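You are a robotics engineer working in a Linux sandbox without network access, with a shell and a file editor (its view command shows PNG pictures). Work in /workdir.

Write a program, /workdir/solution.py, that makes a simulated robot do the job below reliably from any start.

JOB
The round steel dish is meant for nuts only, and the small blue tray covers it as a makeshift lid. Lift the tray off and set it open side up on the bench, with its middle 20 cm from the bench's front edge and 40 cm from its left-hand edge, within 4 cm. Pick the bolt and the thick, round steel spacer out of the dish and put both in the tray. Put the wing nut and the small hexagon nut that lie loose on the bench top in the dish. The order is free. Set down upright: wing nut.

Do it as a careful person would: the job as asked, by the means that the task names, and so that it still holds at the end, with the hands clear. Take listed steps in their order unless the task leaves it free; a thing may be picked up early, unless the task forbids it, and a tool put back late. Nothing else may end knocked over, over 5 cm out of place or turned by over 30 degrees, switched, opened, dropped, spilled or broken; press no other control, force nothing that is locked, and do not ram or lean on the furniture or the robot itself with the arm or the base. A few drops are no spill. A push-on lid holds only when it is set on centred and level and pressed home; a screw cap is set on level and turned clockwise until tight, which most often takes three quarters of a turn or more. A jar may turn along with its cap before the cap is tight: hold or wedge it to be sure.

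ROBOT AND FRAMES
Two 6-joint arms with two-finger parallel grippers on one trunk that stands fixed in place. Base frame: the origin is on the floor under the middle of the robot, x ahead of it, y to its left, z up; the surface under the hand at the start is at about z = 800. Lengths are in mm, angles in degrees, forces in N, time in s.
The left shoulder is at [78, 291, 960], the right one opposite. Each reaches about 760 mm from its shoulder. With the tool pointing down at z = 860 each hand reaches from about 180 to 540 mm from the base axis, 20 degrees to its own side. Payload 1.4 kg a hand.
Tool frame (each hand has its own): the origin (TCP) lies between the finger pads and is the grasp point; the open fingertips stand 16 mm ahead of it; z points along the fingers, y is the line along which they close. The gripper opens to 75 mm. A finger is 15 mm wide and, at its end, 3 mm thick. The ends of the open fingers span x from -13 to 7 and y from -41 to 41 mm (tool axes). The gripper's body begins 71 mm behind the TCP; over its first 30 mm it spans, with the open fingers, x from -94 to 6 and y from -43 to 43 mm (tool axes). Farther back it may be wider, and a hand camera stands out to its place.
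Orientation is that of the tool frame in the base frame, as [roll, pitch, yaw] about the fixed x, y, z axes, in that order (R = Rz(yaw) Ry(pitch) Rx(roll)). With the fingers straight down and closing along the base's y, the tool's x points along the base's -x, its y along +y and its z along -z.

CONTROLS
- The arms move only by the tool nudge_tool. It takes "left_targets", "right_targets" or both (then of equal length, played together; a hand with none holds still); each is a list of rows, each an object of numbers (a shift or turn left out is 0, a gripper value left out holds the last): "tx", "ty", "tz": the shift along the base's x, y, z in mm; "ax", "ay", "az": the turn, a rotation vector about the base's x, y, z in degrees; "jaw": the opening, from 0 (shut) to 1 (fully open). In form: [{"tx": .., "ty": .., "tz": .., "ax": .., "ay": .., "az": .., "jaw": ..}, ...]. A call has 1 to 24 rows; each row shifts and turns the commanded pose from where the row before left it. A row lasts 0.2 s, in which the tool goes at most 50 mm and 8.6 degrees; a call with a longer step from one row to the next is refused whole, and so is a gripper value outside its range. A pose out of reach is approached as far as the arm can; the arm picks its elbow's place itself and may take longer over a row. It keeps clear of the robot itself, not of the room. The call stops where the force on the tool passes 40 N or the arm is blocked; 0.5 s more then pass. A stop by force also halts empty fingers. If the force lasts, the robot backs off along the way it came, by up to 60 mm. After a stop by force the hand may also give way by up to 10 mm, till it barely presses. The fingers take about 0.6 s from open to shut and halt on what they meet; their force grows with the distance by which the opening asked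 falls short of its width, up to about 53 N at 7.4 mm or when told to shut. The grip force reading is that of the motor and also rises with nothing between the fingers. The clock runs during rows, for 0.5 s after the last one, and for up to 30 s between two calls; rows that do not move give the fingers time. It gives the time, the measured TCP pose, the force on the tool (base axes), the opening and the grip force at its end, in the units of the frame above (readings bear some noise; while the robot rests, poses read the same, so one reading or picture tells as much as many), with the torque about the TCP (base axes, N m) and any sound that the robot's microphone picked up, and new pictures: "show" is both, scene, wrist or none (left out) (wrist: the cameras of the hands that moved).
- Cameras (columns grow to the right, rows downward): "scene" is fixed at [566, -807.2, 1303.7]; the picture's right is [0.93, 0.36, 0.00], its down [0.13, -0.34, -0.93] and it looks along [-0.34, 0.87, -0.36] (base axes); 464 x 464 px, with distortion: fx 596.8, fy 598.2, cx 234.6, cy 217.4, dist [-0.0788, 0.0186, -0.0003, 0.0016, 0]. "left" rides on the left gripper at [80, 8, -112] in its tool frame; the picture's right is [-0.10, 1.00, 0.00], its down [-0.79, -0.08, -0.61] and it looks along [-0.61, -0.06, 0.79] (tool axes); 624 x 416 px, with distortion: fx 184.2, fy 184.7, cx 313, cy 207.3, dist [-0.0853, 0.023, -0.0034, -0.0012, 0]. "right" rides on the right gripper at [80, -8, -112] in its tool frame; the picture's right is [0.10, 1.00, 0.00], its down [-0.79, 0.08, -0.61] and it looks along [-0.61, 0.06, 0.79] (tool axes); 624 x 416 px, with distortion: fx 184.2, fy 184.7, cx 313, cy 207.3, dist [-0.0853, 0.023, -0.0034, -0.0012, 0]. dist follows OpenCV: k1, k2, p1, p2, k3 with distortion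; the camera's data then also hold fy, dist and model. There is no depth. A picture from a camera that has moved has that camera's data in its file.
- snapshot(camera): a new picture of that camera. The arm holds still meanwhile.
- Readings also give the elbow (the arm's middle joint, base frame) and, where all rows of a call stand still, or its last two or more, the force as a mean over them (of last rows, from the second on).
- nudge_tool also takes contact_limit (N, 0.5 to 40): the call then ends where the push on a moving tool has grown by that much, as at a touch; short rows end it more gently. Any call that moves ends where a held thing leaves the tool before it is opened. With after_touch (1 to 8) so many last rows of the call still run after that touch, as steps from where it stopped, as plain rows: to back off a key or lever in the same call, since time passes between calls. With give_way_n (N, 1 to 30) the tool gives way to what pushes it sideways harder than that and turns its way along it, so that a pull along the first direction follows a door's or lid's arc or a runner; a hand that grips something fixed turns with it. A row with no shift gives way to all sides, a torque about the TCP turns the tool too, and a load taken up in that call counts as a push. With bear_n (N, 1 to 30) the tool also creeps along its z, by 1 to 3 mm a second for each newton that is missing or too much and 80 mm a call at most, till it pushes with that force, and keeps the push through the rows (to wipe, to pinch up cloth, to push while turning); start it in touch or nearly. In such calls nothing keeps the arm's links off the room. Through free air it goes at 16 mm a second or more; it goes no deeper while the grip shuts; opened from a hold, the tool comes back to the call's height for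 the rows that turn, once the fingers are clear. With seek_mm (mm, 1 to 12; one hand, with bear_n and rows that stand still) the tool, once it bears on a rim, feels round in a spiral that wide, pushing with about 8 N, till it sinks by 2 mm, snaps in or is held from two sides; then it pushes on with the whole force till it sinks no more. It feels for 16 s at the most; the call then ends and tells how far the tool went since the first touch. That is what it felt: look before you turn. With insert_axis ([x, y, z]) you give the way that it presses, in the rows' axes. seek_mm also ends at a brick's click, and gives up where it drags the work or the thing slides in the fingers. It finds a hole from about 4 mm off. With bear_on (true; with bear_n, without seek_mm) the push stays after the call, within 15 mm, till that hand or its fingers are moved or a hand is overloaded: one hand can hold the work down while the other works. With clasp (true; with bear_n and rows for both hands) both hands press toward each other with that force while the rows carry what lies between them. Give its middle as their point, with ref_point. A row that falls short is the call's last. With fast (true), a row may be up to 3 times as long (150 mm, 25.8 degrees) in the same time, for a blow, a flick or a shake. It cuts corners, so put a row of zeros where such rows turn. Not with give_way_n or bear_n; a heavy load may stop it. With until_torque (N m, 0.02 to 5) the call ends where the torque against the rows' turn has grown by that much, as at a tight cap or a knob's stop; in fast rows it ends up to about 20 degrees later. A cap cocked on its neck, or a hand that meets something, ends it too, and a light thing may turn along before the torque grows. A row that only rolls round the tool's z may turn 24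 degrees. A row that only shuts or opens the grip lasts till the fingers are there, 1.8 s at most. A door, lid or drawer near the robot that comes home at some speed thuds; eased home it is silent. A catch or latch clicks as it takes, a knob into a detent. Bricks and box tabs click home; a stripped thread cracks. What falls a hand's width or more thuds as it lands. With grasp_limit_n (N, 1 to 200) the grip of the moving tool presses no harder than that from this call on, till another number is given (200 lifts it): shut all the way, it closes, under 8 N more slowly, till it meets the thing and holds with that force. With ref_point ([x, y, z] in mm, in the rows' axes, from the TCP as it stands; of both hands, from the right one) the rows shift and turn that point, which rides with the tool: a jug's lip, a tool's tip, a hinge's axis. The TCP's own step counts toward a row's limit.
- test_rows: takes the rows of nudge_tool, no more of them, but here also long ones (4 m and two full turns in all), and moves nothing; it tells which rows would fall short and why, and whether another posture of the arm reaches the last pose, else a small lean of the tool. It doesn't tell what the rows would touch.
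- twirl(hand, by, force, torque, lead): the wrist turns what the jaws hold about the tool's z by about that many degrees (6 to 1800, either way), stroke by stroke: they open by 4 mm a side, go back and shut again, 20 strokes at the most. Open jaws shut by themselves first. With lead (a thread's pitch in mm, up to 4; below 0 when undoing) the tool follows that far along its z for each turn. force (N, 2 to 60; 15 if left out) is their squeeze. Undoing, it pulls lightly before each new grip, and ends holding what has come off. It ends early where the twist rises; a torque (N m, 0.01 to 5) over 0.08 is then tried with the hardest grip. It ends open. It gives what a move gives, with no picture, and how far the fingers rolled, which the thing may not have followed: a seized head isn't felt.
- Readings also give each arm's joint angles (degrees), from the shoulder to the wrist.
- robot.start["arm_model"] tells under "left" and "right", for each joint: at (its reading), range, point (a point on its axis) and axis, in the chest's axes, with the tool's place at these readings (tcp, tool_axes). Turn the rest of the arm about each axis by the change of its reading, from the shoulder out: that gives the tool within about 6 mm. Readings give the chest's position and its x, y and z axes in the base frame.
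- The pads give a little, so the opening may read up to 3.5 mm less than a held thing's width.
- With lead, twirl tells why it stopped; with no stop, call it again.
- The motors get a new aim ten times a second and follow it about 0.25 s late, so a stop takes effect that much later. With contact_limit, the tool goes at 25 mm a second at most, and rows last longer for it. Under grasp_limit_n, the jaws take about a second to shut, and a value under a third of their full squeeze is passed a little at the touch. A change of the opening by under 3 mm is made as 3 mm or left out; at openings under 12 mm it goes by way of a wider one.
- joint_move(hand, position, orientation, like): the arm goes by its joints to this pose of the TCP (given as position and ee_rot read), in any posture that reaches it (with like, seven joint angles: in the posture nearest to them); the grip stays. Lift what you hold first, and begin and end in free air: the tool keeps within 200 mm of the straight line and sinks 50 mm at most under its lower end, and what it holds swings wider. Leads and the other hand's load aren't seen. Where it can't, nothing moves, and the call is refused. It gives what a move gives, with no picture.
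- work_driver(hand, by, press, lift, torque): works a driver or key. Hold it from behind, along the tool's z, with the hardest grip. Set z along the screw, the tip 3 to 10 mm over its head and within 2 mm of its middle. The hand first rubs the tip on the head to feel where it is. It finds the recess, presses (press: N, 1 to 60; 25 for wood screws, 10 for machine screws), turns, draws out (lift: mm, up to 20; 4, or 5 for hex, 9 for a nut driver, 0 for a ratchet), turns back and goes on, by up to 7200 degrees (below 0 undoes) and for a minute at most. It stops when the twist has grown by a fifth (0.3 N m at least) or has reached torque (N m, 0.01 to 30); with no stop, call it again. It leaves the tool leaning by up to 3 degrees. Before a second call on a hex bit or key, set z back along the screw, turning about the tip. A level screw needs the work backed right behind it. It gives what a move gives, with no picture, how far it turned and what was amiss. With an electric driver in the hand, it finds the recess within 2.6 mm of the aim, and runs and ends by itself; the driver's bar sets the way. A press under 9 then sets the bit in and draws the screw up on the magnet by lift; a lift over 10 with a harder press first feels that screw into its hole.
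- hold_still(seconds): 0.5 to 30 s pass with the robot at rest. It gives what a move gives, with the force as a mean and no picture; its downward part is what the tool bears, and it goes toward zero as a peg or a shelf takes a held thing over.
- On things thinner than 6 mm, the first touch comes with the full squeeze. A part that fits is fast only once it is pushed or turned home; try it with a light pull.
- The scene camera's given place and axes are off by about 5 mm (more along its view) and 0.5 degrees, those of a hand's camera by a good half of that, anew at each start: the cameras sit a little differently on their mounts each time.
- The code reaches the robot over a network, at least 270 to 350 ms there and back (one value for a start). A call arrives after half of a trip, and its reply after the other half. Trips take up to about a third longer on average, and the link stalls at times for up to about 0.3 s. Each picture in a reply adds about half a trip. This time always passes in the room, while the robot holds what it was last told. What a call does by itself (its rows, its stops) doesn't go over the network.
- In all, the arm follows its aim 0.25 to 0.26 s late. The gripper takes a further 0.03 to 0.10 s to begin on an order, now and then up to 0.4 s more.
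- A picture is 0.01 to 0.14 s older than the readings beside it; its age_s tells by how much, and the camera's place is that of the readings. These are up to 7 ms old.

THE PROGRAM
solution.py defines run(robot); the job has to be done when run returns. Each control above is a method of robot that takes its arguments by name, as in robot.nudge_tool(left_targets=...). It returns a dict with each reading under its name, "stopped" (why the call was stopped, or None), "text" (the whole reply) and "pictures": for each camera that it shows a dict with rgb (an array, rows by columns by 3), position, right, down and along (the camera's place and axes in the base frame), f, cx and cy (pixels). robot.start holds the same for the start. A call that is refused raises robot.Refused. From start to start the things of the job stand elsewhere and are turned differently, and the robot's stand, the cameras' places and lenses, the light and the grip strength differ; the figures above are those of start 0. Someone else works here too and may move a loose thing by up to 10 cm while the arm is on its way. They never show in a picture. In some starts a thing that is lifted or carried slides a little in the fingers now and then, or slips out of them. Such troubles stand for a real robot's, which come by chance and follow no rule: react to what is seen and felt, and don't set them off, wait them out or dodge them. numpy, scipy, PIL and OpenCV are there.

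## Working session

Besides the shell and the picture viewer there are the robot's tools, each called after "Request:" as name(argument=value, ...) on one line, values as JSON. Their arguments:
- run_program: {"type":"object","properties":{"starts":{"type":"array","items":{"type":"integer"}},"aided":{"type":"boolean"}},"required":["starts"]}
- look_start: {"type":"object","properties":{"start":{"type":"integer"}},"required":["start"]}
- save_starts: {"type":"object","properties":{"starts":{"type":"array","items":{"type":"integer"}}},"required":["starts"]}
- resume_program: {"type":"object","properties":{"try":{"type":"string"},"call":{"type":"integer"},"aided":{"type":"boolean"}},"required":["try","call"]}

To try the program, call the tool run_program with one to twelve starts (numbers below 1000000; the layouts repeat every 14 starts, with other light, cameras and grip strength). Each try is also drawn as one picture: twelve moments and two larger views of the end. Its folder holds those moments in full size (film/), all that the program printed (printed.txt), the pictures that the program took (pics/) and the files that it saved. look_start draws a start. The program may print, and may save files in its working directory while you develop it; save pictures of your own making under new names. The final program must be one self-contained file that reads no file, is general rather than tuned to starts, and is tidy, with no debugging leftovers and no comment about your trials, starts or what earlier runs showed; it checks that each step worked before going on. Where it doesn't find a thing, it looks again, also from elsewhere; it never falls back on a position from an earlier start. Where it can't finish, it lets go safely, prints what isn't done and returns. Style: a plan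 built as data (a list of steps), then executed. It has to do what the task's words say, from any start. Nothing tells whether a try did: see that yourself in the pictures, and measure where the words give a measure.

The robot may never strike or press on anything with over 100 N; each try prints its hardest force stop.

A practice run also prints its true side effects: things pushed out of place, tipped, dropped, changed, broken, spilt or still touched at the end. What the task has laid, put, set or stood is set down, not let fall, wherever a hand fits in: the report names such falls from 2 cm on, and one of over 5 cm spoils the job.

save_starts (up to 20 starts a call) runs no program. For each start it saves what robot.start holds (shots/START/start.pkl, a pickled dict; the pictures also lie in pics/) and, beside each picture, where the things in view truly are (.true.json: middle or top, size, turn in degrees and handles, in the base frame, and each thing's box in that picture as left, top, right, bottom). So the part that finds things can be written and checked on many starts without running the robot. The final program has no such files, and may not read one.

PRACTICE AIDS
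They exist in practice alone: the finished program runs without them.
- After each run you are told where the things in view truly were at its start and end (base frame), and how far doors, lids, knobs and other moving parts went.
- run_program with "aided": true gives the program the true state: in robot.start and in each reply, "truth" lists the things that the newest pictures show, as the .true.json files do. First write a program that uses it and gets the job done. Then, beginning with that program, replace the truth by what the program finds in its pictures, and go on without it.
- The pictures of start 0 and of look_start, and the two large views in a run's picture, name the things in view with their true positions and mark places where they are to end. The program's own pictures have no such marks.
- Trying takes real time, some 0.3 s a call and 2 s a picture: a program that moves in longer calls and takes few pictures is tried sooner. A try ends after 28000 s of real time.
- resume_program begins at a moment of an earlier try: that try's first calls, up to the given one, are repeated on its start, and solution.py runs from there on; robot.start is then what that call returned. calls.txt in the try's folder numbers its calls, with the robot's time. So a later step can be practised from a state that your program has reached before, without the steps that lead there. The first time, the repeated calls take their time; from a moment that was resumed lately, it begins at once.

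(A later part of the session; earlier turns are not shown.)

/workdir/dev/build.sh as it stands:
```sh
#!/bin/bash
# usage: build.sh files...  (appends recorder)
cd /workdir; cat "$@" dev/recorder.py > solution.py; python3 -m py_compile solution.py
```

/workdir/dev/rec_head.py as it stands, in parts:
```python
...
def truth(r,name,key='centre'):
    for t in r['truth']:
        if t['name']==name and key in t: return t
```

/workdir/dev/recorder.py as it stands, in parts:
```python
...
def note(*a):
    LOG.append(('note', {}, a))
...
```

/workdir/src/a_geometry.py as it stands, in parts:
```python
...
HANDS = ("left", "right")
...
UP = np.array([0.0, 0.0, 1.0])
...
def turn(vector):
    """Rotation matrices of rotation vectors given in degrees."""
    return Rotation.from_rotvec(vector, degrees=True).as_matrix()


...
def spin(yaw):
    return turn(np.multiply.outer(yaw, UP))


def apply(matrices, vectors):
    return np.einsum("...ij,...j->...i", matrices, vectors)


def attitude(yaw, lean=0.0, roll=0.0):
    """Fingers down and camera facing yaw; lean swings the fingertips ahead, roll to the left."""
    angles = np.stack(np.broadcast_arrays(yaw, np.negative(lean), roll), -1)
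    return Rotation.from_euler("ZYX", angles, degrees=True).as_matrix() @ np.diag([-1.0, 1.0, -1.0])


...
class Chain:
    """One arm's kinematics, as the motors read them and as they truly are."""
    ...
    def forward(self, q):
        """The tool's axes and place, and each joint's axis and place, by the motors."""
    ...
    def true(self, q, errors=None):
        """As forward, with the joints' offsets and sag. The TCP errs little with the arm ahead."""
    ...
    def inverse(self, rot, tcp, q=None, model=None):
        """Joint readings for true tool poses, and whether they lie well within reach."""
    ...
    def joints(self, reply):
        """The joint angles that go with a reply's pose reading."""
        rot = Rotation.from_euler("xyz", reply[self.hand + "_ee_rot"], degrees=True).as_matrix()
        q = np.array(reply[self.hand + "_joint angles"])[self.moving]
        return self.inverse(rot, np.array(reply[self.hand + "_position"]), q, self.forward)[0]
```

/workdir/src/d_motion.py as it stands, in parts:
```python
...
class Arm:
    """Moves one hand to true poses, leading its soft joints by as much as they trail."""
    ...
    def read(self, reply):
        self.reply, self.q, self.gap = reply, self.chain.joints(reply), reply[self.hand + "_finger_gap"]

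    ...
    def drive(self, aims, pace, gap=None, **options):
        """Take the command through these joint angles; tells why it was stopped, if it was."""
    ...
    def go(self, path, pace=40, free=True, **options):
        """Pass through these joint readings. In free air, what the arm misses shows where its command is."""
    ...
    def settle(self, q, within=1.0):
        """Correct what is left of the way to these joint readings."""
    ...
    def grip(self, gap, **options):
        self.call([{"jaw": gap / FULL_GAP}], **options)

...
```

View /workdir/view/sheet.png

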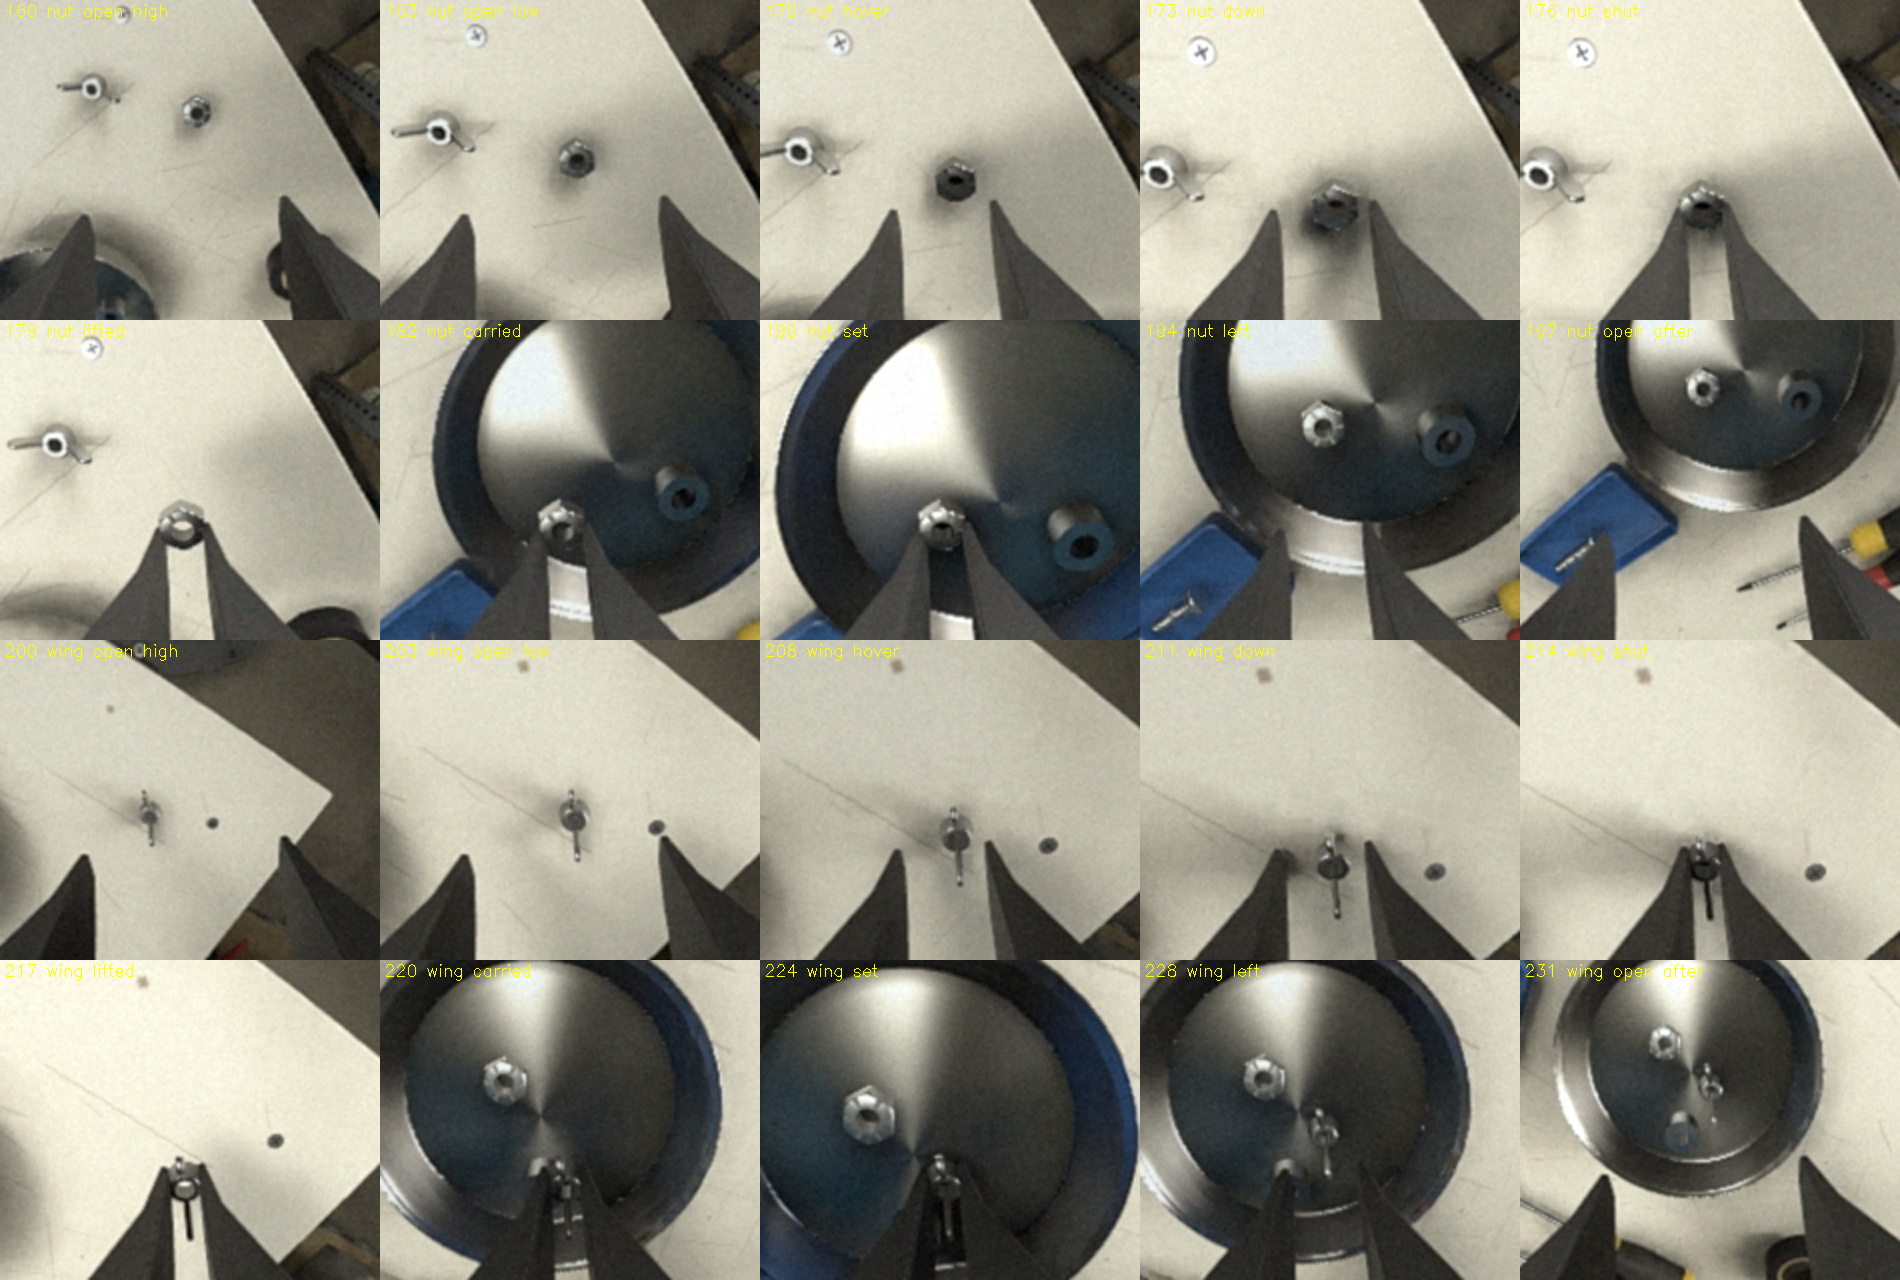

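```bash
cd /workdir; cat > dev/lag3.py <<'E'
import sys,pickle
src=''.join(open('src/'+f).read() for f in('a_geometry.py',));exec(compile(src,'lib','exec'))
np.set_printoptions(linewidth=200,suppress=True,precision=1)
for run in sys.argv[1:]:
    L=pickle.load(open(f'runs/{run}/log.pkl','rb'));st=L[0][2]
    for h in HANDS:
        c=Chain(st,h);q=c.joints(st);R,p=c.forward(q)[:2];t=0
        for i,(n,kw,r) in enumerate(L):
            if n!='nudge_tool':continue
            dt=r['time_s']-t;t=r['time_s']
            if h+'_targets' not in kw:continue
            for row in kw[h+'_targets']:
                v=np.array([row.get(x,0) for x in('tx','ty','tz','ax','ay','az')],float);p=p+v[:3];R=turn(v[3:])@R
            q0=q;q=c.joints(r);a=c.inverse(R,p,q,c.forward)[0]
            if np.abs(a-q).max()>1.6 or r['stopped'] or a[3]>76:
                print(run,h,i,len(kw[h+'_targets']),'dt %.1f'%dt,'from',q0,'q',q,'aim-q',a-q,r[h+'_contact_force'],bool(r['stopped']))
            if np.abs(a-q).max()>2.5 or r['stopped']: R,p=c.forward(q)[:2]
E
python3 dev/lag3.py 005_start2 002_start2 | cut -c1-230
```

```text
005_start2 left 1 7 dt 2.1 from [25.1  5.5 94.5 79.2 89.3 25. ] q [-25.3   9.3  92.4  78.4  90.3  -0.3] aim-q [ 0.   0.5 -0.3 -0.2  0.   0. ] [-4.2, -2.9, -2.9] False
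005_start2 left 3 6 dt 2.0 from [-25.3   9.3  92.4  78.4  90.3  -0.3] q [17.7 11.3 90.1 78.8 89.6 18. ] aim-q [-0.1  0.2 -0.1  0.2  0.  -0.3] [-3.4, 2.0, -2.2] False
005_start2 left 15 8 dt 3.1 from [ 21.3   7.  108.6  64.6  89.6  21.1] q [-24.9   9.3  92.7  77.8  90.4  -0. ] aim-q [-0.3 -0.7 -0.1  0.3 -0.5 -0.2] [-1.0, -0.9, -1.6] False
005_start2 left 76 13 dt 4.3 from [40.4 19.7 91.8 42.1 90.5  0.7] q [-25.4   9.4  92.2  78.6  90.   -1. ] aim-q [ 0.2 -0.7  0.3  0.3 -0.4  0.7] [4.6, 1.6, 2.7] False
005_start2 left 180 13 dt 4.2 from [ 22.3  20.6 104.9  47.6  89.3 -13.8] q [41.6 60.5 37.1 75.4 89.   5.8] aim-q [ 0.1  1.4 -1.7  1.2  0.1  0.2] [-9.5, 7.4, -2.0] False
005_start2 left 192 6 dt 2.0 from [41.7 60.7 45.8 67.3 89.3  5.7] q [41.6 62.  31.2 74.8 89.3  5.6] aim-q [-0.1  1.2 -1.7  6.4 -0.2 -0.2] [-9.3, 9.3, -4.2] False
005_start2 left 195 2 dt 1.8 from [41.6 62.  31.2 74.8 89.3  5.6] q [41.8 54.3 32.6 78.  89.8  6.1] aim-q [ 0.3 -0.3  0.2  2.8  0.5  0.2] [6.8, -5.1, 0.8] False
005_start2 left 198 9 dt 3.5 from [41.8 54.3 32.6 78.  89.8  6.1] q [ 18.3   4.6 112.2  62.8  83.   52.8] aim-q [ 5.6  0.9 -2.9 -4.6  6.1  6.5] [4.5, -0.8, 1.7] False
005_start2 left 218 10 dt 3.4 from [ 24.3  10.7 118.1  45.6  89.6  59. ] q [32.9 42.8 70.1 61.2 89.8 67.6] aim-q [ 0.2  1.8 -2.   1.4  0.7 -0.1] [-7.5, 5.3, -0.3] False
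005_start2 left 222 4 dt 1.7 from [32.9 44.2 72.7 57.3 89.8 67.6] q [32.8 45.  74.7 54.5 89.7 67.6] aim-q [ 0.2  1.7 -0.8  0.4  0.8 -0.2] [0.7, 0.5, 3.6] False
005_start2 left 225 1 dt 1.8 from [32.8 45.  74.7 54.5 89.7 67.6] q [32.9 44.9 74.9 54.3 89.8 67.6] aim-q [ 0.1  1.8 -1.   0.6  0.7 -0.2] [2.5, -1.1, 4.3] False
005_start2 left 229 2 dt 1.7 from [32.9 43.2 67.1 64.5 89.8 67.6] q [32.9 42.1 55.6 75.6 89.8 67.4] aim-q [ 0.2  0.8 -1.3  1.2  0.5 -0. ] [-3.8, 2.0, -2.5] False
005_start2 left 232 13 dt 4.4 from [32.9 42.1 55.6 75.6 89.8 67.4] q [-25.    9.4  92.3  78.7  90.6   0.1] aim-q [ 0.3 -0.9  0.9 -0.7  0.5 -0.3] [0.5, -0.8, 1.4] False
005_start2 right 2 9 dt 2.7 from [31.4 16.7 81.5 82.7 89.8 31.3] q [-25.1   8.7  92.9  78.   90.5  -0.2] aim-q [-0.1 -0.2 -0.1  0.2 -0.2 -0.1] [5.2, -1.5, 1.8] False
005_start2 right 16 6 dt 2.1 from [-25.1   8.7  92.9  78.   90.5  -0.2] q [17.4 10.9 90.7 78.6 89.5 17.5] aim-q [ 0.1  0.7 -0.8  0.4  0.1  0.2] [-5.7, -2.1, -3.2] False
005_start2 right 28 8 dt 3.3 from [ 21.5   7.  108.3  64.4  90.3  21.5] q [-25.1   9.   92.6  78.2  90.   -0. ] aim-q [-0.1 -0.4 -0.   0.  -0.  -0.3] [4.4, -2.1, 2.4] False
005_start2 right 29 15 dt 5.3 from [-25.1   9.   92.6  78.2  90.   -0. ] q [ 43.6  47.5  48.2  80.3  81.6 -46.2] aim-q [ 0.   1.2 -1.4  0.7 -0.4 -0.4] [-6.9, -6.0, -2.6] False
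005_start2 right 32 1 dt 1.8 from [ 43.6  47.5  48.2  80.3  81.6 -46.2] q [ 43.4  47.2  52.7  75.9  81.9 -46.5] aim-q [-0.3  0.7 -0.4  0.2  0.1 -0.4] [3.8, 4.0, 2.1] False
005_start2 right 48 7 dt 2.7 from [ 43.3  48.3  61.4  66.6  81.8 -46.8] q [ 43.2  48.5  50.3  78.   81.3 -46.9] aim-q [-0.  -0.8 -0.6  0.3  0.  -0. ] [6.8, 6.4, 1.7] False
005_start2 right 69 15 dt 4.7 from [ 24.4  27.4  80.7  70.9  79.7 -65.6] q [-24.7   9.3  92.1  78.6  90.2   0.5] aim-q [-0.3 -0.5  0.3  0.3  0.3 -0. ] [4.5, -1.3, 0.9] False
005_start2 right 83 7 dt 3.0 from [39.3 31.  78.1 54.3 87.8 -1.7] q [ 39.2  51.5  41.1  77.5  73.1 -49. ] aim-q [-0.1  1.8 -2.5  1.3  0.  -0.3] [-5.1, -3.9, -2.7] False
005_start2 right 86 3 dt 2.3 from [ 39.2  51.5  41.1  77.5  73.1 -49. ] q [ 40.7  56.1  44.7  72.3  77.6 -48.4] aim-q [ 0.2  1.7 -1.6  1.   0.4  0.4] [-6.0, -4.0, -0.5] False
005_start2 right 119 6 dt 3.3 from [ 17.8  31.8  73.8  73.   74.4 -72.6] q [37.  51.2 41.1 81.  87.6 -8.1] aim-q [ 0.1  1.3 -1.7  0.9  0.3  0.3] [1.4, 2.1, 1.6] False
005_start2 right 122 3 dt 2.2 from [37.  51.2 41.1 81.  87.6 -8.1] q [37.2 57.8 40.6 79.2 88.5 -7.7] aim-q [ 0.   1.8 -2.1  1.   0.1  0.1] [-6.8, -3.9, -0.8] False
005_start2 right 138 6 dt 2.6 from [37.1 58.7 50.2 69.6 88.1 -8. ] q [37.1 59.4 38.1 81.4 88.  -7.9] aim-q [-0.  -0.2 -1.4  0.8 -0.   0.3] [0.9, 0.2, -1.1] False
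005_start2 right 157 11 dt 3.8 from [ 25.8  39.3  62.3  72.4  85.3 -19.1] q [-24.9   9.3  92.   78.6  90.1  -0. ] aim-q [-0.2 -0.5  0.3  0.3  0.2  0.5] [2.9, -0.7, -0.9] False
002_start2 left 2 4 dt 1.7 from [25.1  5.5 94.5 79.2 89.3 25. ] q [29.9 19.5 76.7 83.1 89.9 29.5] aim-q [-0.   0.8 -0.8  0.6  0.1  0.4] [-4.0, 2.3, -2.1] False
002_start2 left 3 4 dt 1.4 from [29.9 19.5 76.7 83.1 89.9 29.5] q [26.7 29.8 62.5 82.4 89.8 26.9] aim-q [ -1.5   8.1 -13.4  10.5   0.1  -1.7] [-7.6, 4.4, -5.6] False
002_start2 left 4 4 dt 1.2 from [26.7 29.8 62.5 82.4 89.8 26.9] q [27.5 31.  60.5 82.4 89.8 27.6] aim-q [  8.3  13.4 -22.1   9.7   0.8   8.4] [-5.3, 3.1, -4.4] False
002_start2 left 5 4 dt 1.9 from [27.5 31.  60.5 82.4 89.8 27.6] q [33.  16.4 81.8 81.7 89.8 32.9] aim-q [-0.2 -0.8  0.5 -5.8  0.6 -0. ] [4.0, -0.6, 2.4] False
002_start2 left 6 4 dt 1.8 from [33.  16.4 81.8 81.7 89.8 32.9] q [20.9  8.6 91.8 79.7 90.  21.1] aim-q [-0.4 -0.4 -0.   0.2 -0.2 -0.7] [3.2, -2.1, 1.9] False
002_start2 left 7 6 dt 2.2 from [20.9  8.6 91.8 79.7 90.  21.1] q [17.5  5.4 95.4 79.1 90.1 46.8] aim-q [-0.6 -0.  -0.4  0.4 -0.2  0. ] [2.6, -0.9, 1.2] False
002_start2 left 8 10 dt 3.0 from [17.5  5.4 95.4 79.1 90.1 46.8] q [24.4  7.9 92.1 79.4 89.6 -4.9] aim-q [ 0.2  1.1 -1.2  0.8  0.2 -0.6] [-3.7, 1.7, -2.0] False
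002_start2 left 9 8 dt 2.6 from [24.4  7.9 92.1 79.4 89.6 -4.9] q [ 29.7   6.9  93.6  79.5  89.6 -39.8] aim-q [ 0.2 -0.4  0.1  0.4  0.2 -0.4] [3.0, -0.8, 1.4] False
002_start2 left 10 11 dt 2.2 from [ 29.7   6.9  93.6  79.5  89.6 -39.8] q [23.7 16.  84.9 84.  88.4 -4.6] aim-q [-5.6  5.1 -5.   9.2 -3.2 22. ] [-4.5, 2.0, -3.8] False
002_start2 left 11 6 dt 2.3 from [23.7 16.  84.9 84.  88.4 -4.6] q [ 31.1  -7.3 108.4  61.8 102.    2.4] aim-q [ 0.4 -1.2  2.6 -5.7  1.1 -1.5] [1.3, 0.4, 0.2] False
002_start2 left 12 5 dt 2.0 from [ 31.1  -7.3 108.4  61.8 102.    2.4] q [ 33.5  10.8  91.5  81.5 106.7   5.9] aim-q [ 0.1  1.  -0.9  0.6  0.4  0.5] [-2.5, 3.0, -1.3] False
002_start2 left 15 6 dt 2.2 from [26.7  3.8 96.7 74.3 94.2 -0.7] q [32.9 33.8 72.2 68.7 94.4  5.3] aim-q [ 0.1  1.7 -2.1  1.7  0.2  0.4] [-4.5, 3.9, -1.9] False
002_start2 left 19 11 dt 2.2 from [29.8 35.4 69.3 74.4 96.2 47. ] q [42.5 56.4 31.6 76.9 95.9 19.8] aim-q [  6.2   2.6   0.    7.8  -1.6 -18.3] [-12.4, 11.2, -8.5] False
002_start2 left 20 4 dt 1.8 from [42.5 56.4 31.6 76.9 95.9 19.8] q [42.6 54.2 51.7 69.5 95.8 19.6] aim-q [ -0.   -1.3   2.3 -11.7   0.1   0.2] [9.6, -7.5, 3.1] False
002_start2 left 21 4 dt 1.9 from [42.6 54.2 51.7 69.5 95.8 19.6] q [42.6 55.8 33.7 77.2 95.7 19.5] aim-q [-0.   3.5 -7.8 13.   0.   0.1] [-12.8, 12.5, -8.5] False
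002_start2 left 22 10 dt 3.0 from [42.6 55.8 33.7 77.2 95.7 19.5] q [  5.6  -2.2 118.9  58.5  94.9   2.2] aim-q [ 2.9 -2.2  1.6 -8.7 -2.5  3.6] [4.8, -1.3, 1.5] False
002_start2 right 1 7 dt 2.1 from [31.4 16.7 81.5 82.7 89.8 31.3] q [  0.1  -1.3 101.6  79.9  90.2   0.2] aim-q [-0.1 -0.4  0.1  0.1 -0.2 -0.2] [2.6, 0.4, 1.2] False
```

```bash
cd /workdir; cat > dev/lag4.py <<'E'
import sys,pickle
src=''.join(open('src/'+f).read() for f in('a_geometry.py',));exec(compile(src,'lib','exec'))
np.set_printoptions(linewidth=200,suppress=True,precision=2)
for run,idx in(('005_start2',(177,180,183,184,188,191,192,195,218,229)),('002_start2',(2,3,4,5,10,15,19,20,21))):
    L=pickle.load(open(f'runs/{run}/log.pkl','rb'));st=L[0][2];c=Chain(st,'left')
    for i in idx:
        r=L[i][2];q=c.joints(r);R,p,ax,pt=c.forward(q)
        F=np.array(r['left_contact_force']);M=np.array(r['left_moment'])
        tau=(ax*(M+np.cross((p-pt)/1000,F))).sum(1)
        print(run,i,q,'tau',tau,[l for l in r['text'].split('\n') if not l.startswith(('left_','right_','time','chest','left joints'))])
E
python3 dev/lag4.py | cut -c1-330
```

```text
005_start2 177 [ 22.34  20.56 104.94  47.56  89.32 -13.75] tau [-0.02  0.57  0.51  0.02 -0.03 -0.03] []
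005_start2 180 [41.63 60.47 37.1  75.4  89.    5.8 ] tau [ 0.45  1.93  3.03  2.86 -0.15  0.  ] []
005_start2 183 [41.45 60.69 42.6  70.51 89.42  5.82] tau [ 0.05 -0.2  -0.68 -0.79 -0.05  0.09] []
005_start2 184 [41.64 60.22 42.87 70.51 89.23  5.71] tau [0.05 1.22 1.08 0.56 0.03 0.05] []
005_start2 188 [41.72 60.85 44.82 68.14 89.31  5.69] tau [-0.45 -3.   -3.25 -2.14  0.18  0.  ] []
005_start2 191 [41.66 60.67 45.82 67.32 89.31  5.74] tau [-0.28 -1.81 -1.85 -1.11  0.07  0.01] []
005_start2 192 [41.56 61.96 31.15 74.76 89.3   5.64] tau [-0.36  2.33  2.98  2.55  0.18 -0.07] []
005_start2 195 [41.83 54.25 32.6  78.04 89.84  6.12] tau [-0.38 -1.45 -2.59 -3.02  0.09 -0.02] []
005_start2 218 [32.94 42.8  70.1  61.21 89.85 67.65] tau [ 0.27  0.82  2.54  2.1  -0.02 -0.43] []
005_start2 229 [32.87 42.07 55.65 75.55 89.8  67.45] tau [ 0.32  1.13  1.52  1.01  0.04 -0.15] []
002_start2 2 [29.86 19.53 76.71 83.14 89.89 29.46] tau [ 0.12  0.38  1.34  0.97  0.01 -0.12] []
002_start2 3 [26.65 29.84 62.54 82.4  89.85 26.86] tau [-0.04  1.11  2.38  1.43  0.17 -0.19] ['left hand out of reach, approached as far as the arm can: row 2 (row 2: joint 4 at its end (1 is at the shoulder); short by 24.0 mm and 0.0 degrees)']
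002_start2 4 [27.52 31.   60.45 82.37 89.85 27.59] tau [ 0.02  0.73  1.52  0.76  0.12 -0.16] ['left hand out of reach, approached as far as the arm can: row 1 (row 1: joint 4 at its end (1 is at the shoulder); short by 31.0 mm and 0.0 degrees)']
002_start2 5 [33.01 16.4  81.79 81.71 89.83 32.92] tau [-0.55 -0.49 -1.25 -0.73  0.23 -0.03] []
002_start2 10 [23.67 15.95 84.89 84.   88.38 -4.61] tau [ 0.03  0.4   1.37  0.48  0.06 -0.03] ['left hand out of reach, approached as far as the arm can: row 6 (row 6: joint 4 at its end (1 is at the shoulder); short by 2.0 mm and 4.0 degrees)']
002_start2 15 [32.91 33.84 72.21 68.73 94.4   5.31] tau [-0.31  0.86  1.87  1.33  0.05 -0.12] []
002_start2 19 [42.53 56.38 31.64 76.87 95.89 19.8 ] tau [ 0.01  3.24  3.81  2.89  0.02 -0.1 ] ['left hand out of reach, approached as far as the arm can: row 6 (row 6: joint 4 at its end (1 is at the shoulder); short by 6.0 mm and 2.0 degrees)']
002_start2 20 [42.55 54.23 51.72 69.52 95.75 19.64] tau [-0.58 -2.55 -3.76 -2.86  0.1   0.29] []
002_start2 21 [42.57 55.84 33.74 77.16 95.74 19.52] tau [-0.38  3.42  4.21  3.24  0.1  -0.1 ] []
```

```bash
cd /workdir; cat > dev/exp3.py <<'E'
def run(robot):
    arms={h:Arm(robot,h) for h in HANDS}
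    for h,a in arms.items():
        a.drive([np.array([-25,9,92,78,90,0.])],40)
    for h,a in arms.items():
        for q1,q2,q4 in((41,60,31),(41,55,38),(41,50,45),(41,40,55),(0,60,31)):
            a.drive([np.array([q1,q2-10,q4,66,90,5.]),np.array([q1,q2,q4,66,90,5.])],40)
            out=[]
            for q5 in(70,74,78,81):
                a.drive([np.array([q1,q2,q4,q5,90,5.])],10);out.append((a.aim-a.q)[1:4]);t=[l for l in a.reply['text'].split('\n') if 'reach' in l]
                if t:print(t)
            a.read(robot.hold_still(seconds=3))
            print(h,q1,q2,q4,*[o.round(1) for o in out],'hold',(a.aim-a.q)[1:4].round(1),a.reply[h+'_contact_force'])
        a.drive([np.array([-25,9,92,78,90,0.])],40)
E
dev/build.sh src/a_geometry.py src/b_view.py src/c_calib.py src/d_motion.py dev/exp3.py
```

```text
(no output)
```

Request:
run_program(starts=[2], aided=true)

```text
start 2: the program ran to its end; ended at 127 s after 64 calls; force stops 0; side effects: none; picture: runs/006_start2/film.png
truly, at the start (base frame, mm): fuse tray middle [424.0, 20.0, 850.0], turned -90.0 degrees; workbench top top [500.0, -40.0, 800.0], turned -90.0 degrees; fuse tray top [424.0, 20.0, 845.0], turned -90.0 degrees; wing nut middle [316.0, 159.0, 810.0], turned 37.0 degrees; nut dish top [424.0, 20.0, 814.0], turned -90.0 degrees; nut middle [368.0, 199.0, 804.0], turned 146.0 degrees; steel parts dish middle [424.0, 20.0, 821.0], turned -90.0 degrees; insulating tape middle [524.0, 190.0, 809.0], turned -90.0 degrees; flat screwdriver middle [589.0, 10.0, 815.0], turned -94.0 degrees; sponge middle [550.0, -350.0, 816.0]; cross screwdriver middle [644.0, 0.0, 815.0], turned -82.0 degrees
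truly, at the end (base frame, mm): fuse tray middle [424.0, 20.0, 850.0], turned -90.0 degrees; workbench top top [500.0, -40.0, 800.0], turned -90.0 degrees; fuse tray top [424.0, 20.0, 845.0], turned -90.0 degrees; steel spacer middle [424.0, -10.0, 821.0], turned -90.0 degrees; wing nut middle [316.0, 159.0, 810.0], turned 37.0 degrees; nut dish top [424.0, 20.0, 814.0], turned -90.0 degrees; nut middle [368.0, 199.0, 804.0], turned 146.0 degrees; insulating tape middle [524.0, 190.0, 809.0], turned -90.0 degrees; spare breaker middle [718.0, 420.0, 1065.0], turned -90.0 degrees; spare breaker middle [718.0, 480.0, 1065.0], turned -90.0 degrees; flat screwdriver middle [589.0, 10.0, 815.0], turned -94.0 degrees; sponge middle [550.0, -350.0, 816.0]; third spare breaker switch middle [703.0, 480.0, 1102.0], turned to -0.0 degrees (shut 0.0, open 76.0); steel parts dish middle [424.0, 20.0, 821.0], turned -90.0 degrees; cross screwdriver middle [644.0, 0.0, 815.0], turned -82.0 degrees; mains lead plug middle [583.0, -450.0, 825.0], turned -90.0 degrees
truly, parts that move: third spare breaker switch turns from 0 (shut) to 76 (open) degrees: -0 at the start, -0 to -0 on the way, -0 at the end; second spare breaker switch turns from 0 (shut) to 76 (open) degrees: -0 at the start, -0 to -0 on the way, -0 at the end; bench socket knob turns from -45 (shut) to 45 (open) degrees: 45 at the start, 45 to 45 on the way, 45 at the end; fan start button slides from 0 (shut) to 4 (open) mm: -0 at the start, -0 to -0 on the way, -0 at the end; fan stop button slides from 0 (shut) to 4 (open) mm: -0 at the start, -0 to -0 on the way, -0 at the end; heater dial turns from 0 (shut) to 270 (open) degrees: 0 at the start, 0 to 0 on the way, 0 at the end; fuse test button slides from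 0 (shut) to 4 (open) mm: -0 at the start, -0 to -0 on the way, -0 at the end
left 41 60 31 [ 0.3 -0.1  0.2] [ 0.2 -0.4  0.6] [0.1 1.4 3.4] [-0.5 -0.1  5.2] hold [-0.4 -0.2  5.3] [3.9, -3.6, -0.9]
left 41 55 38 [ 0.7 -0.4  0.6] [ 0.2  0.5 -0.1] [ 0.2 -0.2  0.2] [-0.1  0.6  2.9] hold [-0.2  0.7  2.6] [0.9, -0.7, 0.1]
left 41 50 45 [ 0.3  0.2 -0.1] [0.3 0.2 0.1] [0.2 0.1 0. ] [ 0.  -0.1  1.1] hold [ 0.1 -0.2  1.2] [-0.6, 1.1, -0.1]
left 41 40 55 [ 0.3 -0.1  0.2] [ 0.1  0.5 -0.2] [ 0.1  0.4 -0.2] [ 0.1  0.4 -0.3] hold [ 0.   0.5 -0.4] [-3.2, 2.7, -2.5]
left 0 60 31 [-1.1 -0.5  0.8] [-1.3  0.3  3.8] [-0.2 -0.6  8.7] [-0.7 -0.6 11.1] hold [-0.7 -0.6 11.1] [-21.1, -2.8, -10.3]
right 41 60 31 [-0.9  1.6 -0.8] [-1.4  2.5 -1.5] [-2.4  3.7 -2.4] [-1.6  2.3 -1.1] hold [-1.4  2.  -1. ] [0.9, 0.3, 0.6]
right 41 55 38 [-0.3  0.5 -0.3] [-0.3  0.4  0.3] [-0.6  0.7 -0.4] [-0.7  0.2  0. ] hold [-0.6 -0.   0.1] [3.2, 3.2, 1.0]
right 41 50 45 [-0.4  0.8 -0.4] [-0.4  0.6 -0. ] [-0.4  0.4 -0.1] [-0.4  0.1  0.1] hold [-0.4  0.1  0. ] [-0.8, -2.0, -0.9]
right 41 40 55 [-0.   0.   0.6] [-0.2  0.3  0. ] [-0.2  0.2  0.2] [-0.2 -0.1  0.6] hold [-0.2 -0.2  0.6] [1.9, 2.6, 1.0]
right 0 60 31 [-1.1  2.1 -0.9] [-1.3  2.3 -1.3] [-0.7  0.4  0. ] [-0.8  0.8 -0.3] hold [-0.9  1.  -0.4] [-1.6, 0.5, -1.4]
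```

```bash
cd /workdir; cat > dev/lag5.py <<'E'
import sys,pickle
src=''.join(open('src/'+f).read() for f in('a_geometry.py',));exec(compile(src,'lib','exec'))
np.set_printoptions(linewidth=200,suppress=True,precision=1)
L=pickle.load(open(f'runs/005_start2/log.pkl','rb'));st=L[0][2];c=Chain(st,'left')
c.errors=np.array([-0.21,-0.26,0.08,5.57,-0.34,1.41,1.66,0.88,1.33,-0.24,-0.,-0.05,0.14,0.21,1.75])
for q in([41,60.4,31.2,75.7,90,5],[41,55.2,37.3,78.3,90,5],[41,50,45,79.9,90,5],[41.6,62,31.2,74.8,89.3,5.6],[26.7,29.8,62.5,82.4,89.8,26.9],[0,60.7,31.6,70,90,5],[42.5,56.4,31.6,76.9,95.9,19.8],[29.86,19.53,76.71,83.14,89.89,29.46]):
    q=np.array(q,float);R,p=c.true(q)[:2];print(q,c.inverse(R,p,q,c.forward)[0],p)
E
python3 dev/lag5.py
```

```text
[41.  60.4 31.2 75.7 90.   5. ] [38.8 71.1 11.9 90.2 89.4  4.4] [445.8 -16.7 894.4]
[41.  55.2 37.3 78.3 90.   5. ] [38.7 69.1 11.5 96.  89.5  4.4] [425.6   0.7 912.2]
[41.  50.  45.  79.9 90.   5. ] [38.7 59.1 29.1 92.5 89.7  4.3] [403.1  20.1 923.2]
[41.6 62.  31.2 74.8 89.3  5.6] [39.4 60.7 36.1 76.4 88.7  5.1] [442.3 -23.6 881.3]
[26.7 29.8 62.5 82.4 89.8 26.9] [24.7 36.  53.8 90.7 89.5 26.5] [395.3 122.6 994.4]
[ 0.  60.7 31.6 70.  90.   5. ] [-0.4 62.2 31.6 74.2 89.6  6.2] [588.8 298.1 889.7]
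[42.5 56.4 31.6 76.9 95.9 19.8] [40.2 66.5 13.7 90.4 95.2 19.1] [441.  -21.1 924.7]
[29.9 19.5 76.7 83.1 89.9 29.5] [27.4 24.5 70.8 89.7 89.7 28.7] [ 333.5  133.4 1001. ]
```

```bash
cd /workdir; cat > dev/exp4.py <<'E'
def run(robot):
    arms={h:Arm(robot,h) for h in HANDS}
    for h,a in arms.items():
        a.drive([np.array([-25,9,92,78,90,0.])],40)
    a=arms['left'];c=a.chain
    c.errors=np.array([-0.21,-0.26,0.08,5.57,-0.34,1.41,1.66,0.88,1.33,-0.24,-0.,-0.05,0.14,0.21,1.75])
    def Q(tip,yaw,lean,roll=0):
        R=attitude(yaw,lean,roll);tip=np.array(tip,float)
        return c.inverse(R,tip-apply(R,np.array([0,0,16.])))
    P=np.array([372,198.5,801.5])
    a.go([Q(P+120*UP,-34,5)[0]],gap=40);q=Q(P+20*UP,-34,0)[0];a.go([q],15);a.settle(q);a.go([Q(P,-34,0)[0]],5,free=False);a.grip(0);a.go([Q(P+90*UP,-34,0)[0]],15)
    print(a.gap,robot.truth[('nut',True)]);note('begin')
    rng=np.random.default_rng(0);n=0
    while n<150:
        r=rng.uniform(230,600) if n%3==0 else rng.uniform(430,600);az=rng.uniform(-60,-22)
        p=np.array([60,300,rng.uniform(885,960)])+r*spin(az)[:,0]
        if p[0]>530 or p[0]<290:continue
        q,ok=Q(p,az+rng.uniform(-70,70),rng.uniform(0,35),rng.uniform(-10,10))
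        if not ok or q[2]<30 or (n%3 and q[2]>70):continue
        mid=np.linspace(a.q,q,9)
        if c.true(mid)[1][:,2].min()<893:continue
        a.drive([q],40);n+=1
    a.go([Q(P+90*UP,-34,0)[0]]);a.go([Q(P,-34,0)[0]],8);a.grip(40);a.go([Q(P+90*UP,-34,0)[0]])
E
dev/build.sh src/a_geometry.py src/b_view.py src/c_calib.py src/d_motion.py dev/exp4.py
```

```text
(no output)
```

Request:
run_program(starts=[2], aided=true)

```text
start 2: the program ran to its end; ended at 397 s after 161 calls; force stops 0; side effects: none; picture: runs/007_start2/film.png
truly, at the start (base frame, mm): fuse tray middle [424.0, 20.0, 850.0], turned -90.0 degrees; workbench top top [500.0, -40.0, 800.0], turned -90.0 degrees; fuse tray top [424.0, 20.0, 845.0], turned -90.0 degrees; wing nut middle [316.0, 159.0, 810.0], turned 37.0 degrees; nut dish top [424.0, 20.0, 814.0], turned -90.0 degrees; nut middle [368.0, 199.0, 804.0], turned 146.0 degrees; steel parts dish middle [424.0, 20.0, 821.0], turned -90.0 degrees; insulating tape middle [524.0, 190.0, 809.0], turned -90.0 degrees; flat screwdriver middle [589.0, 10.0, 815.0], turned -94.0 degrees; sponge middle [550.0, -350.0, 816.0]; cross screwdriver middle [644.0, 0.0, 815.0], turned -82.0 degrees
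truly, at the end (base frame, mm): fuse tray middle [424.0, 20.0, 850.0], turned -90.0 degrees; workbench top top [500.0, -40.0, 800.0], turned -90.0 degrees; fuse tray top [424.0, 20.0, 845.0], turned -90.0 degrees; steel spacer middle [424.0, -10.0, 821.0], turned -90.0 degrees; wing nut middle [316.0, 159.0, 810.0], turned 37.0 degrees; nut dish top [424.0, 20.0, 814.0], turned -90.0 degrees; nut middle [369.0, 199.0, 804.0], turned 147.0 degrees; insulating tape middle [524.0, 190.0, 809.0], turned -90.0 degrees; steel parts dish middle [424.0, 20.0, 821.0], turned -90.0 degrees; flat screwdriver middle [589.0, 10.0, 815.0], turned -94.0 degrees; sponge middle [550.0, -350.0, 816.0]; mains lead plug middle [583.0, -450.0, 825.0], turned -90.0 degrees; cross screwdriver middle [644.0, 0.0, 815.0], turned -82.0 degrees; bench socket knob middle [620.0, -525.0, 832.0], turned to 45.0 degrees (shut -45.0, open 45.0); spare breaker middle [718.0, 420.0, 1065.0], turned -90.0 degrees
truly, parts that move: third spare breaker switch turns from 0 (shut) to 76 (open) degrees: -0 at the start, -0 to -0 on the way, -0 at the end; second spare breaker switch turns from 0 (shut) to 76 (open) degrees: -0 at the start, -0 to -0 on the way, -0 at the end; bench socket knob turns from -45 (shut) to 45 (open) degrees: 45 at the start, 45 to 45 on the way, 45 at the end; fan start button slides from 0 (shut) to 4 (open) mm: -0 at the start, -0 to -0 on the way, -0 at the end; fan stop button slides from 0 (shut) to 4 (open) mm: -0 at the start, -0 to -0 on the way, -0 at the end; heater dial turns from 0 (shut) to 270 (open) degrees: 0 at the start, 0 to 0 on the way, 0 at the end; top middle parts cabinet drawer slides from 0 (shut) to 125 (open) mm: 0 at the start, 0 to 0 on the way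, 0 at the end
15.3 {'name': 'nut', 'centre': [369.0, 198.0, 894.0], 'size': [19.0, 16.0, 8.0], 'yaw': 146.0, 'tilt': 0, 'foot_top_z': [890.0, 898.0]}
```

```bash
cd /workdir; cat > dev/fit5.py <<'E'
import sys,pickle
src=''.join(open('src/'+f).read() for f in('a_geometry.py',));exec(compile(src,'lib','exec'))
np.set_printoptions(linewidth=200,suppress=True,precision=2)
L=pickle.load(open(f'runs/007_start2/log.pkl','rb'));st=L[0][2];c=Chain(st,'left')
E0=np.array([-0.21,-0.26,0.08,5.57,-0.34,1.41,1.66,0.88,1.33,-0.24,-0.,-0.05,0.14,0.21,1.75]);c.errors=E0
Q=[];P=[];Y=[]
for n,k,r in L[6:]:
    if n=='nudge_tool' and r['left_finger_gap']<20:
        t=[t for t in r['truth'] if t['name']=='nut']
        if t:Q.append(c.joints(r));P.append(t[0]['centre']);Y.append((t[0]['yaw'],t[0]['tilt']))
Q=np.array(Q);P=np.array(P);Y=np.array(Y);print(len(Q));pickle.dump((Q,P,Y),open('view/held.pkl','wb'))
def show(name,e,o):
    az=spin(-Q[:,0]);loc=apply(az.swapaxes(1,2),e);print(name,'rms',np.sqrt((loc**2).mean(0)))
    for lo,hi in((25,40),(40,50),(50,60),(60,75),(75,100),(100,150)):
        m=(Q[:,2]>=lo)&(Q[:,2]<hi);print('   q4',lo,hi,m.sum(),loc[m].mean(0),loc[m].std(0))
def f(x):
    R,p=c.true(Q)[:2];return (p+R@x-P).ravel()
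o=least_squares(f,np.zeros(3)).x;print(o);show('as calibrated',f(o).reshape(-1,3),o)
def f(x):
    R,p=c.true(Q,x[3:])[:2];return np.r_[(p+R@x[:3]-P).ravel()/0.6,(x[3:]-E0)/Chain.SPREAD*np.array([1,1,1,10,10,10]+[1]*9),(x[:3]-[0,0,13.5])/1]
x=least_squares(f,np.r_[o,E0]).x;print(x);show('refit',f(x)[:3*len(Q)].reshape(-1,3)*0.6,o)
def f(x):
    R,p=c.true(Q,x[3:])[:2];return np.r_[(p+R@x[:3]-P).ravel()/0.6,(x[3:]-E0)/Chain.SPREAD*np.array([.01,.01,.01,.1,.1,.1,.01,.01,.01,1,1,1,.01,.01,.01]),(x[:3]-[0,0,13.5])/1]
x=least_squares(f,np.r_[o,E0]).x;print(x);show('free',f(x)[:3*len(Q)].reshape(-1,3)*0.6,o)
E
python3 dev/fit5.py
```

```text
154
[ 3.78 -0.78 15.2 ]
as calibrated rms [4.43 1.89 4.85]
   q4 25 40 19 [6.61 0.15 6.13] [6.21 1.77 8.13]
   q4 40 50 24 [2.24 0.13 0.86] [1.58 1.41 1.84]
   q4 50 60 28 [ 0.55  0.58 -0.3 ] [2.65 1.97 3.23]
   q4 60 75 49 [ 0.32  0.82 -0.66] [1.48 1.88 1.67]
   q4 75 100 17 [-0.56  0.86 -2.18] [3.68 1.74 4.56]
   q4 100 150 17 [-1.83  0.88 -3.06] [6.25 1.5  5.46]
[ 0.86 -0.09 12.51 -0.39  2.2  -1.26  8.73  0.07  1.42 -7.31  0.18 -2.47 -0.24 -0.   -0.05 -0.12 -1.94  3.12]
refit rms [3.63 1.25 4.44]
   q4 25 40 19 [ 2.84 -0.28  3.88] [5.79 1.66 8.16]
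   q4 40 50 24 [-0.55  0.19 -0.63] [1.48 1.03 1.85]
   q4 50 60 28 [-1.18  0.1  -0.99] [2.35 1.18 3.19]
   q4 60 75 49 [-0.24 -0.04 -0.75] [1.41 1.31 1.67]
   q4 75 100 17 [ 0.55 -0.12 -0.65] [3.52 1.02 4.39]
   q4 100 150 17 [ 0.05 -0.11  1.02] [6.26 1.04 5.77]
[  0.7    0.    12.06  -0.31   3.69  -0.12   9.23   0.27   1.56 -11.63  -0.63  -8.32  -0.24   0.    -0.05  -0.69  -3.71   5.11]
free rms [3.58 1.23 4.44]
   q4 25 40 19 [ 2.26 -0.25  3.9 ] [5.81 1.67 8.1 ]
   q4 40 50 24 [-0.82  0.17 -0.6 ] [1.52 0.99 1.87]
   q4 50 60 28 [-1.2   0.11 -1.06] [2.36 1.12 3.09]
   q4 60 75 49 [-0.15 -0.04 -0.75] [1.42 1.3  1.64]
   q4 75 100 17 [ 0.83 -0.16 -0.77] [3.43 1.01 4.34]
   q4 100 150 17 [ 0.13 -0.08  1.15] [6.24 1.05 5.97]
```

```bash
cd /workdir; cat >> dev/fit5.py <<'E'
def f(x):
    R,p=c.true(Q,x[3:])[:2];return np.r_[(p+R@x[:3]-P).ravel()/0.6,(x[3:]-E0)/Chain.SPREAD*np.array([1,1,1,10,10,10]+[1]*9),(x[:3]-[0,0,13.5])/1]
x=least_squares(f,np.r_[o,E0],loss='cauchy').x;print(x);e=f(x)[:3*len(Q)].reshape(-1,3)*0.6;show('robust',e,o)
loc=apply(spin(-Q[:,0]).swapaxes(1,2),e)
R,p=c.true(Q,x[3:])[:2]
tilt=np.degrees(np.arccos(-R[:,2,2]))
for i in np.argsort(-np.linalg.norm(e,axis=1))[:25]:print(i,Q[i].round(0),Q[i]-Q[i-1],loc[i],'tilt',Y[i,1],tilt[i].round(1))
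E
python3 dev/fit5.py | tail -34
```

```text
   q4 100 150 17 [ 0.13 -0.08  1.15] [6.24 1.05 5.97]
[ 0.7  -0.65 11.54 -0.17  0.46  0.14  7.09 -0.5   1.44 -4.05 -0.1  -3.19 -0.24 -0.   -0.05  0.11 -0.93  1.32]
robust rms [4.02 1.23 4.61]
   q4 25 40 19 [ 4.87 -0.49  5.6 ] [6.34 1.59 8.14]
   q4 40 50 24 [ 0.95 -0.06  0.6 ] [1.54 1.   1.84]
   q4 50 60 28 [-0.45 -0.05 -0.31] [2.53 1.16 3.2 ]
   q4 60 75 49 [-0.35 -0.16 -0.45] [1.3  1.27 1.62]
   q4 75 100 17 [-0.69 -0.1  -1.3 ] [3.43 1.03 4.46]
   q4 100 150 17 [-1.64  0.12 -1.39] [6.3  1.08 5.45]
131 [ 39.   7. 102.  66.  78. -55.] [  2.89 -48.15  68.39  -2.7    8.54 -13.24] [-26.64  -1.3  -22.7 ] tilt 13.0 12.8
138 [25. 56. 35. 76. 98. 24.] [-26.71  39.1  -61.85  42.95 -12.7   -5.53] [23.05 -1.87 24.2 ] tilt 8.0 9.8
147 [ 26.  50.  37.  73. 101.  17.] [-14.79  59.35 -93.86  45.03   1.64   3.22] [17.55  2.16 23.08] tilt 14.0 16.7
47 [40. 14. 94. 37. 89. -4.] [ -1.27 -39.7   57.17 -26.52  25.94  40.3 ] [-13.97   0.5  -18.79] tilt 32.0 28.0
45 [ 41.  50.  35.  61.  75. -13.] [ 12.82  27.64 -55.8   19.81  -0.33  22.54] [10.06  0.7  20.59] tilt 29.0 30.9
73 [41. 57. 34. 76. 84.  7.] [  4.    19.62 -36.18  21.81  -5.32  53.36] [12.2  -1.43 14.12] tilt 7.0 8.9
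74 [ 45.  42.  57.  49.  88. -13.] [  4.01 -15.23  23.43 -27.35   3.7  -19.78] [ -9.98  -1.25 -14.78] tilt 29.0 25.3
39 [ 47.  35.  68.  59.  80. -51.] [ 15.83 -10.86  19.54 -16.34  14.39   8.6 ] [-8.29  2.18 -7.5 ] tilt 17.0 14.7
69 [21. 48. 51. 71. 87. 33.] [-22.69  23.49 -29.75  11.93  -8.4  -13.26] [ 8.19 -2.13  6.83] tilt 4.0 4.4
130 [ 36.  55.  33.  69.  69. -41.] [  0.19  18.11 -20.5   -6.19 -25.32 -63.64] [ 7.95 -0.99  4.2 ] tilt 26.0 25.8
81 [33. 53. 45. 77. 93. 37.] [ -8.11  45.65 -66.78  23.93  -5.81  50.25] [6.74 0.39 5.97] tilt 4.0 3.4
51 [48. 50. 37. 74. 94. 45.] [ 16.78  60.35 -90.66  39.9    6.17  38.63] [ 4.11 -0.65  6.9 ] tilt 12.0 12.5
123 [ 46.  55.  35.  78.  84. -42.] [  0.57  31.2  -43.15  26.26 -22.15 -84.23] [ 3.69 -2.15  5.86] tilt 8.0 8.1
33 [ 46.  46.  41.  61. 107.  37.] [  8.08  37.54 -72.3   29.82  -9.48 -16.81] [ 1.29 -0.14  4.35] tilt 30.0 29.0
53 [ 45.  49.  48.  48.  72. -27.] [-18.75   5.74 -12.88 -20.64 -26.3  -13.69] [ 1.96 -0.81  3.69] tilt 33.0 33.1
19 [ 44.  54.  39.  77. 114.  66.] [ 12.62  14.99 -25.02  20.85  27.25  84.23] [ 1.42 -3.37  0.24] tilt 25.0 24.2
153 [ 22.  26. 110.  38.  90. -14.] [  0.34   7.44  11.34 -19.08   0.34   0.04] [ 0.5  -1.42 -3.28] tilt 0.0 1.2
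3 [ 38.  38.  63.  51. 111.  57.] [-10.13  11.93 -26.97  11.42  43.74 122.15] [-0.17  0.34 -3.44] tilt 31.0 29.5
16 [ 44.  40.  65.  67. 109.  48.] [  3.3    0.04  11.   -10.06  34.26  95.46] [-0.12 -3.32  0.28] tilt 20.0 19.0
66 [ 48.  54.  32.  72.  76. -64.] [  7.56   0.07  -7.45  18.77 -24.09 -72.72] [ 2.89 -0.93  1.19] tilt 21.0 20.2
148 [ 37.  30.  69.  61.  82. -19.] [ 10.8  -19.38  31.63 -11.47 -19.03 -36.34] [-1.78 -1.65 -2.11] tilt 16.0 15.2
9 [28. 34. 69. 47. 98. -7.] [  2.82  44.31 -56.24   8.03  19.3   44.05] [-1.22 -1.96 -2.21] tilt 25.0 23.4
46 [ 41.  54.  37.  63.  63. -44.] [ -0.14   3.67   1.74   2.78 -11.58 -31.41] [2.83 1.45 0.17] tilt 33.0 32.6
0 [ 22.  26. 110.  39.  90. -14.] [-0.31  0.23  0.12  0.52 -0.2  -0.03] [-1.95 -0.94 -2.33] tilt 0.0 2.1
4 [47. 56. 36. 64. 97. 30.] [  9.48  18.4  -27.34  13.46 -13.84 -27.38] [ 0.63 -2.9  -1.08] tilt 20.0 18.3
```

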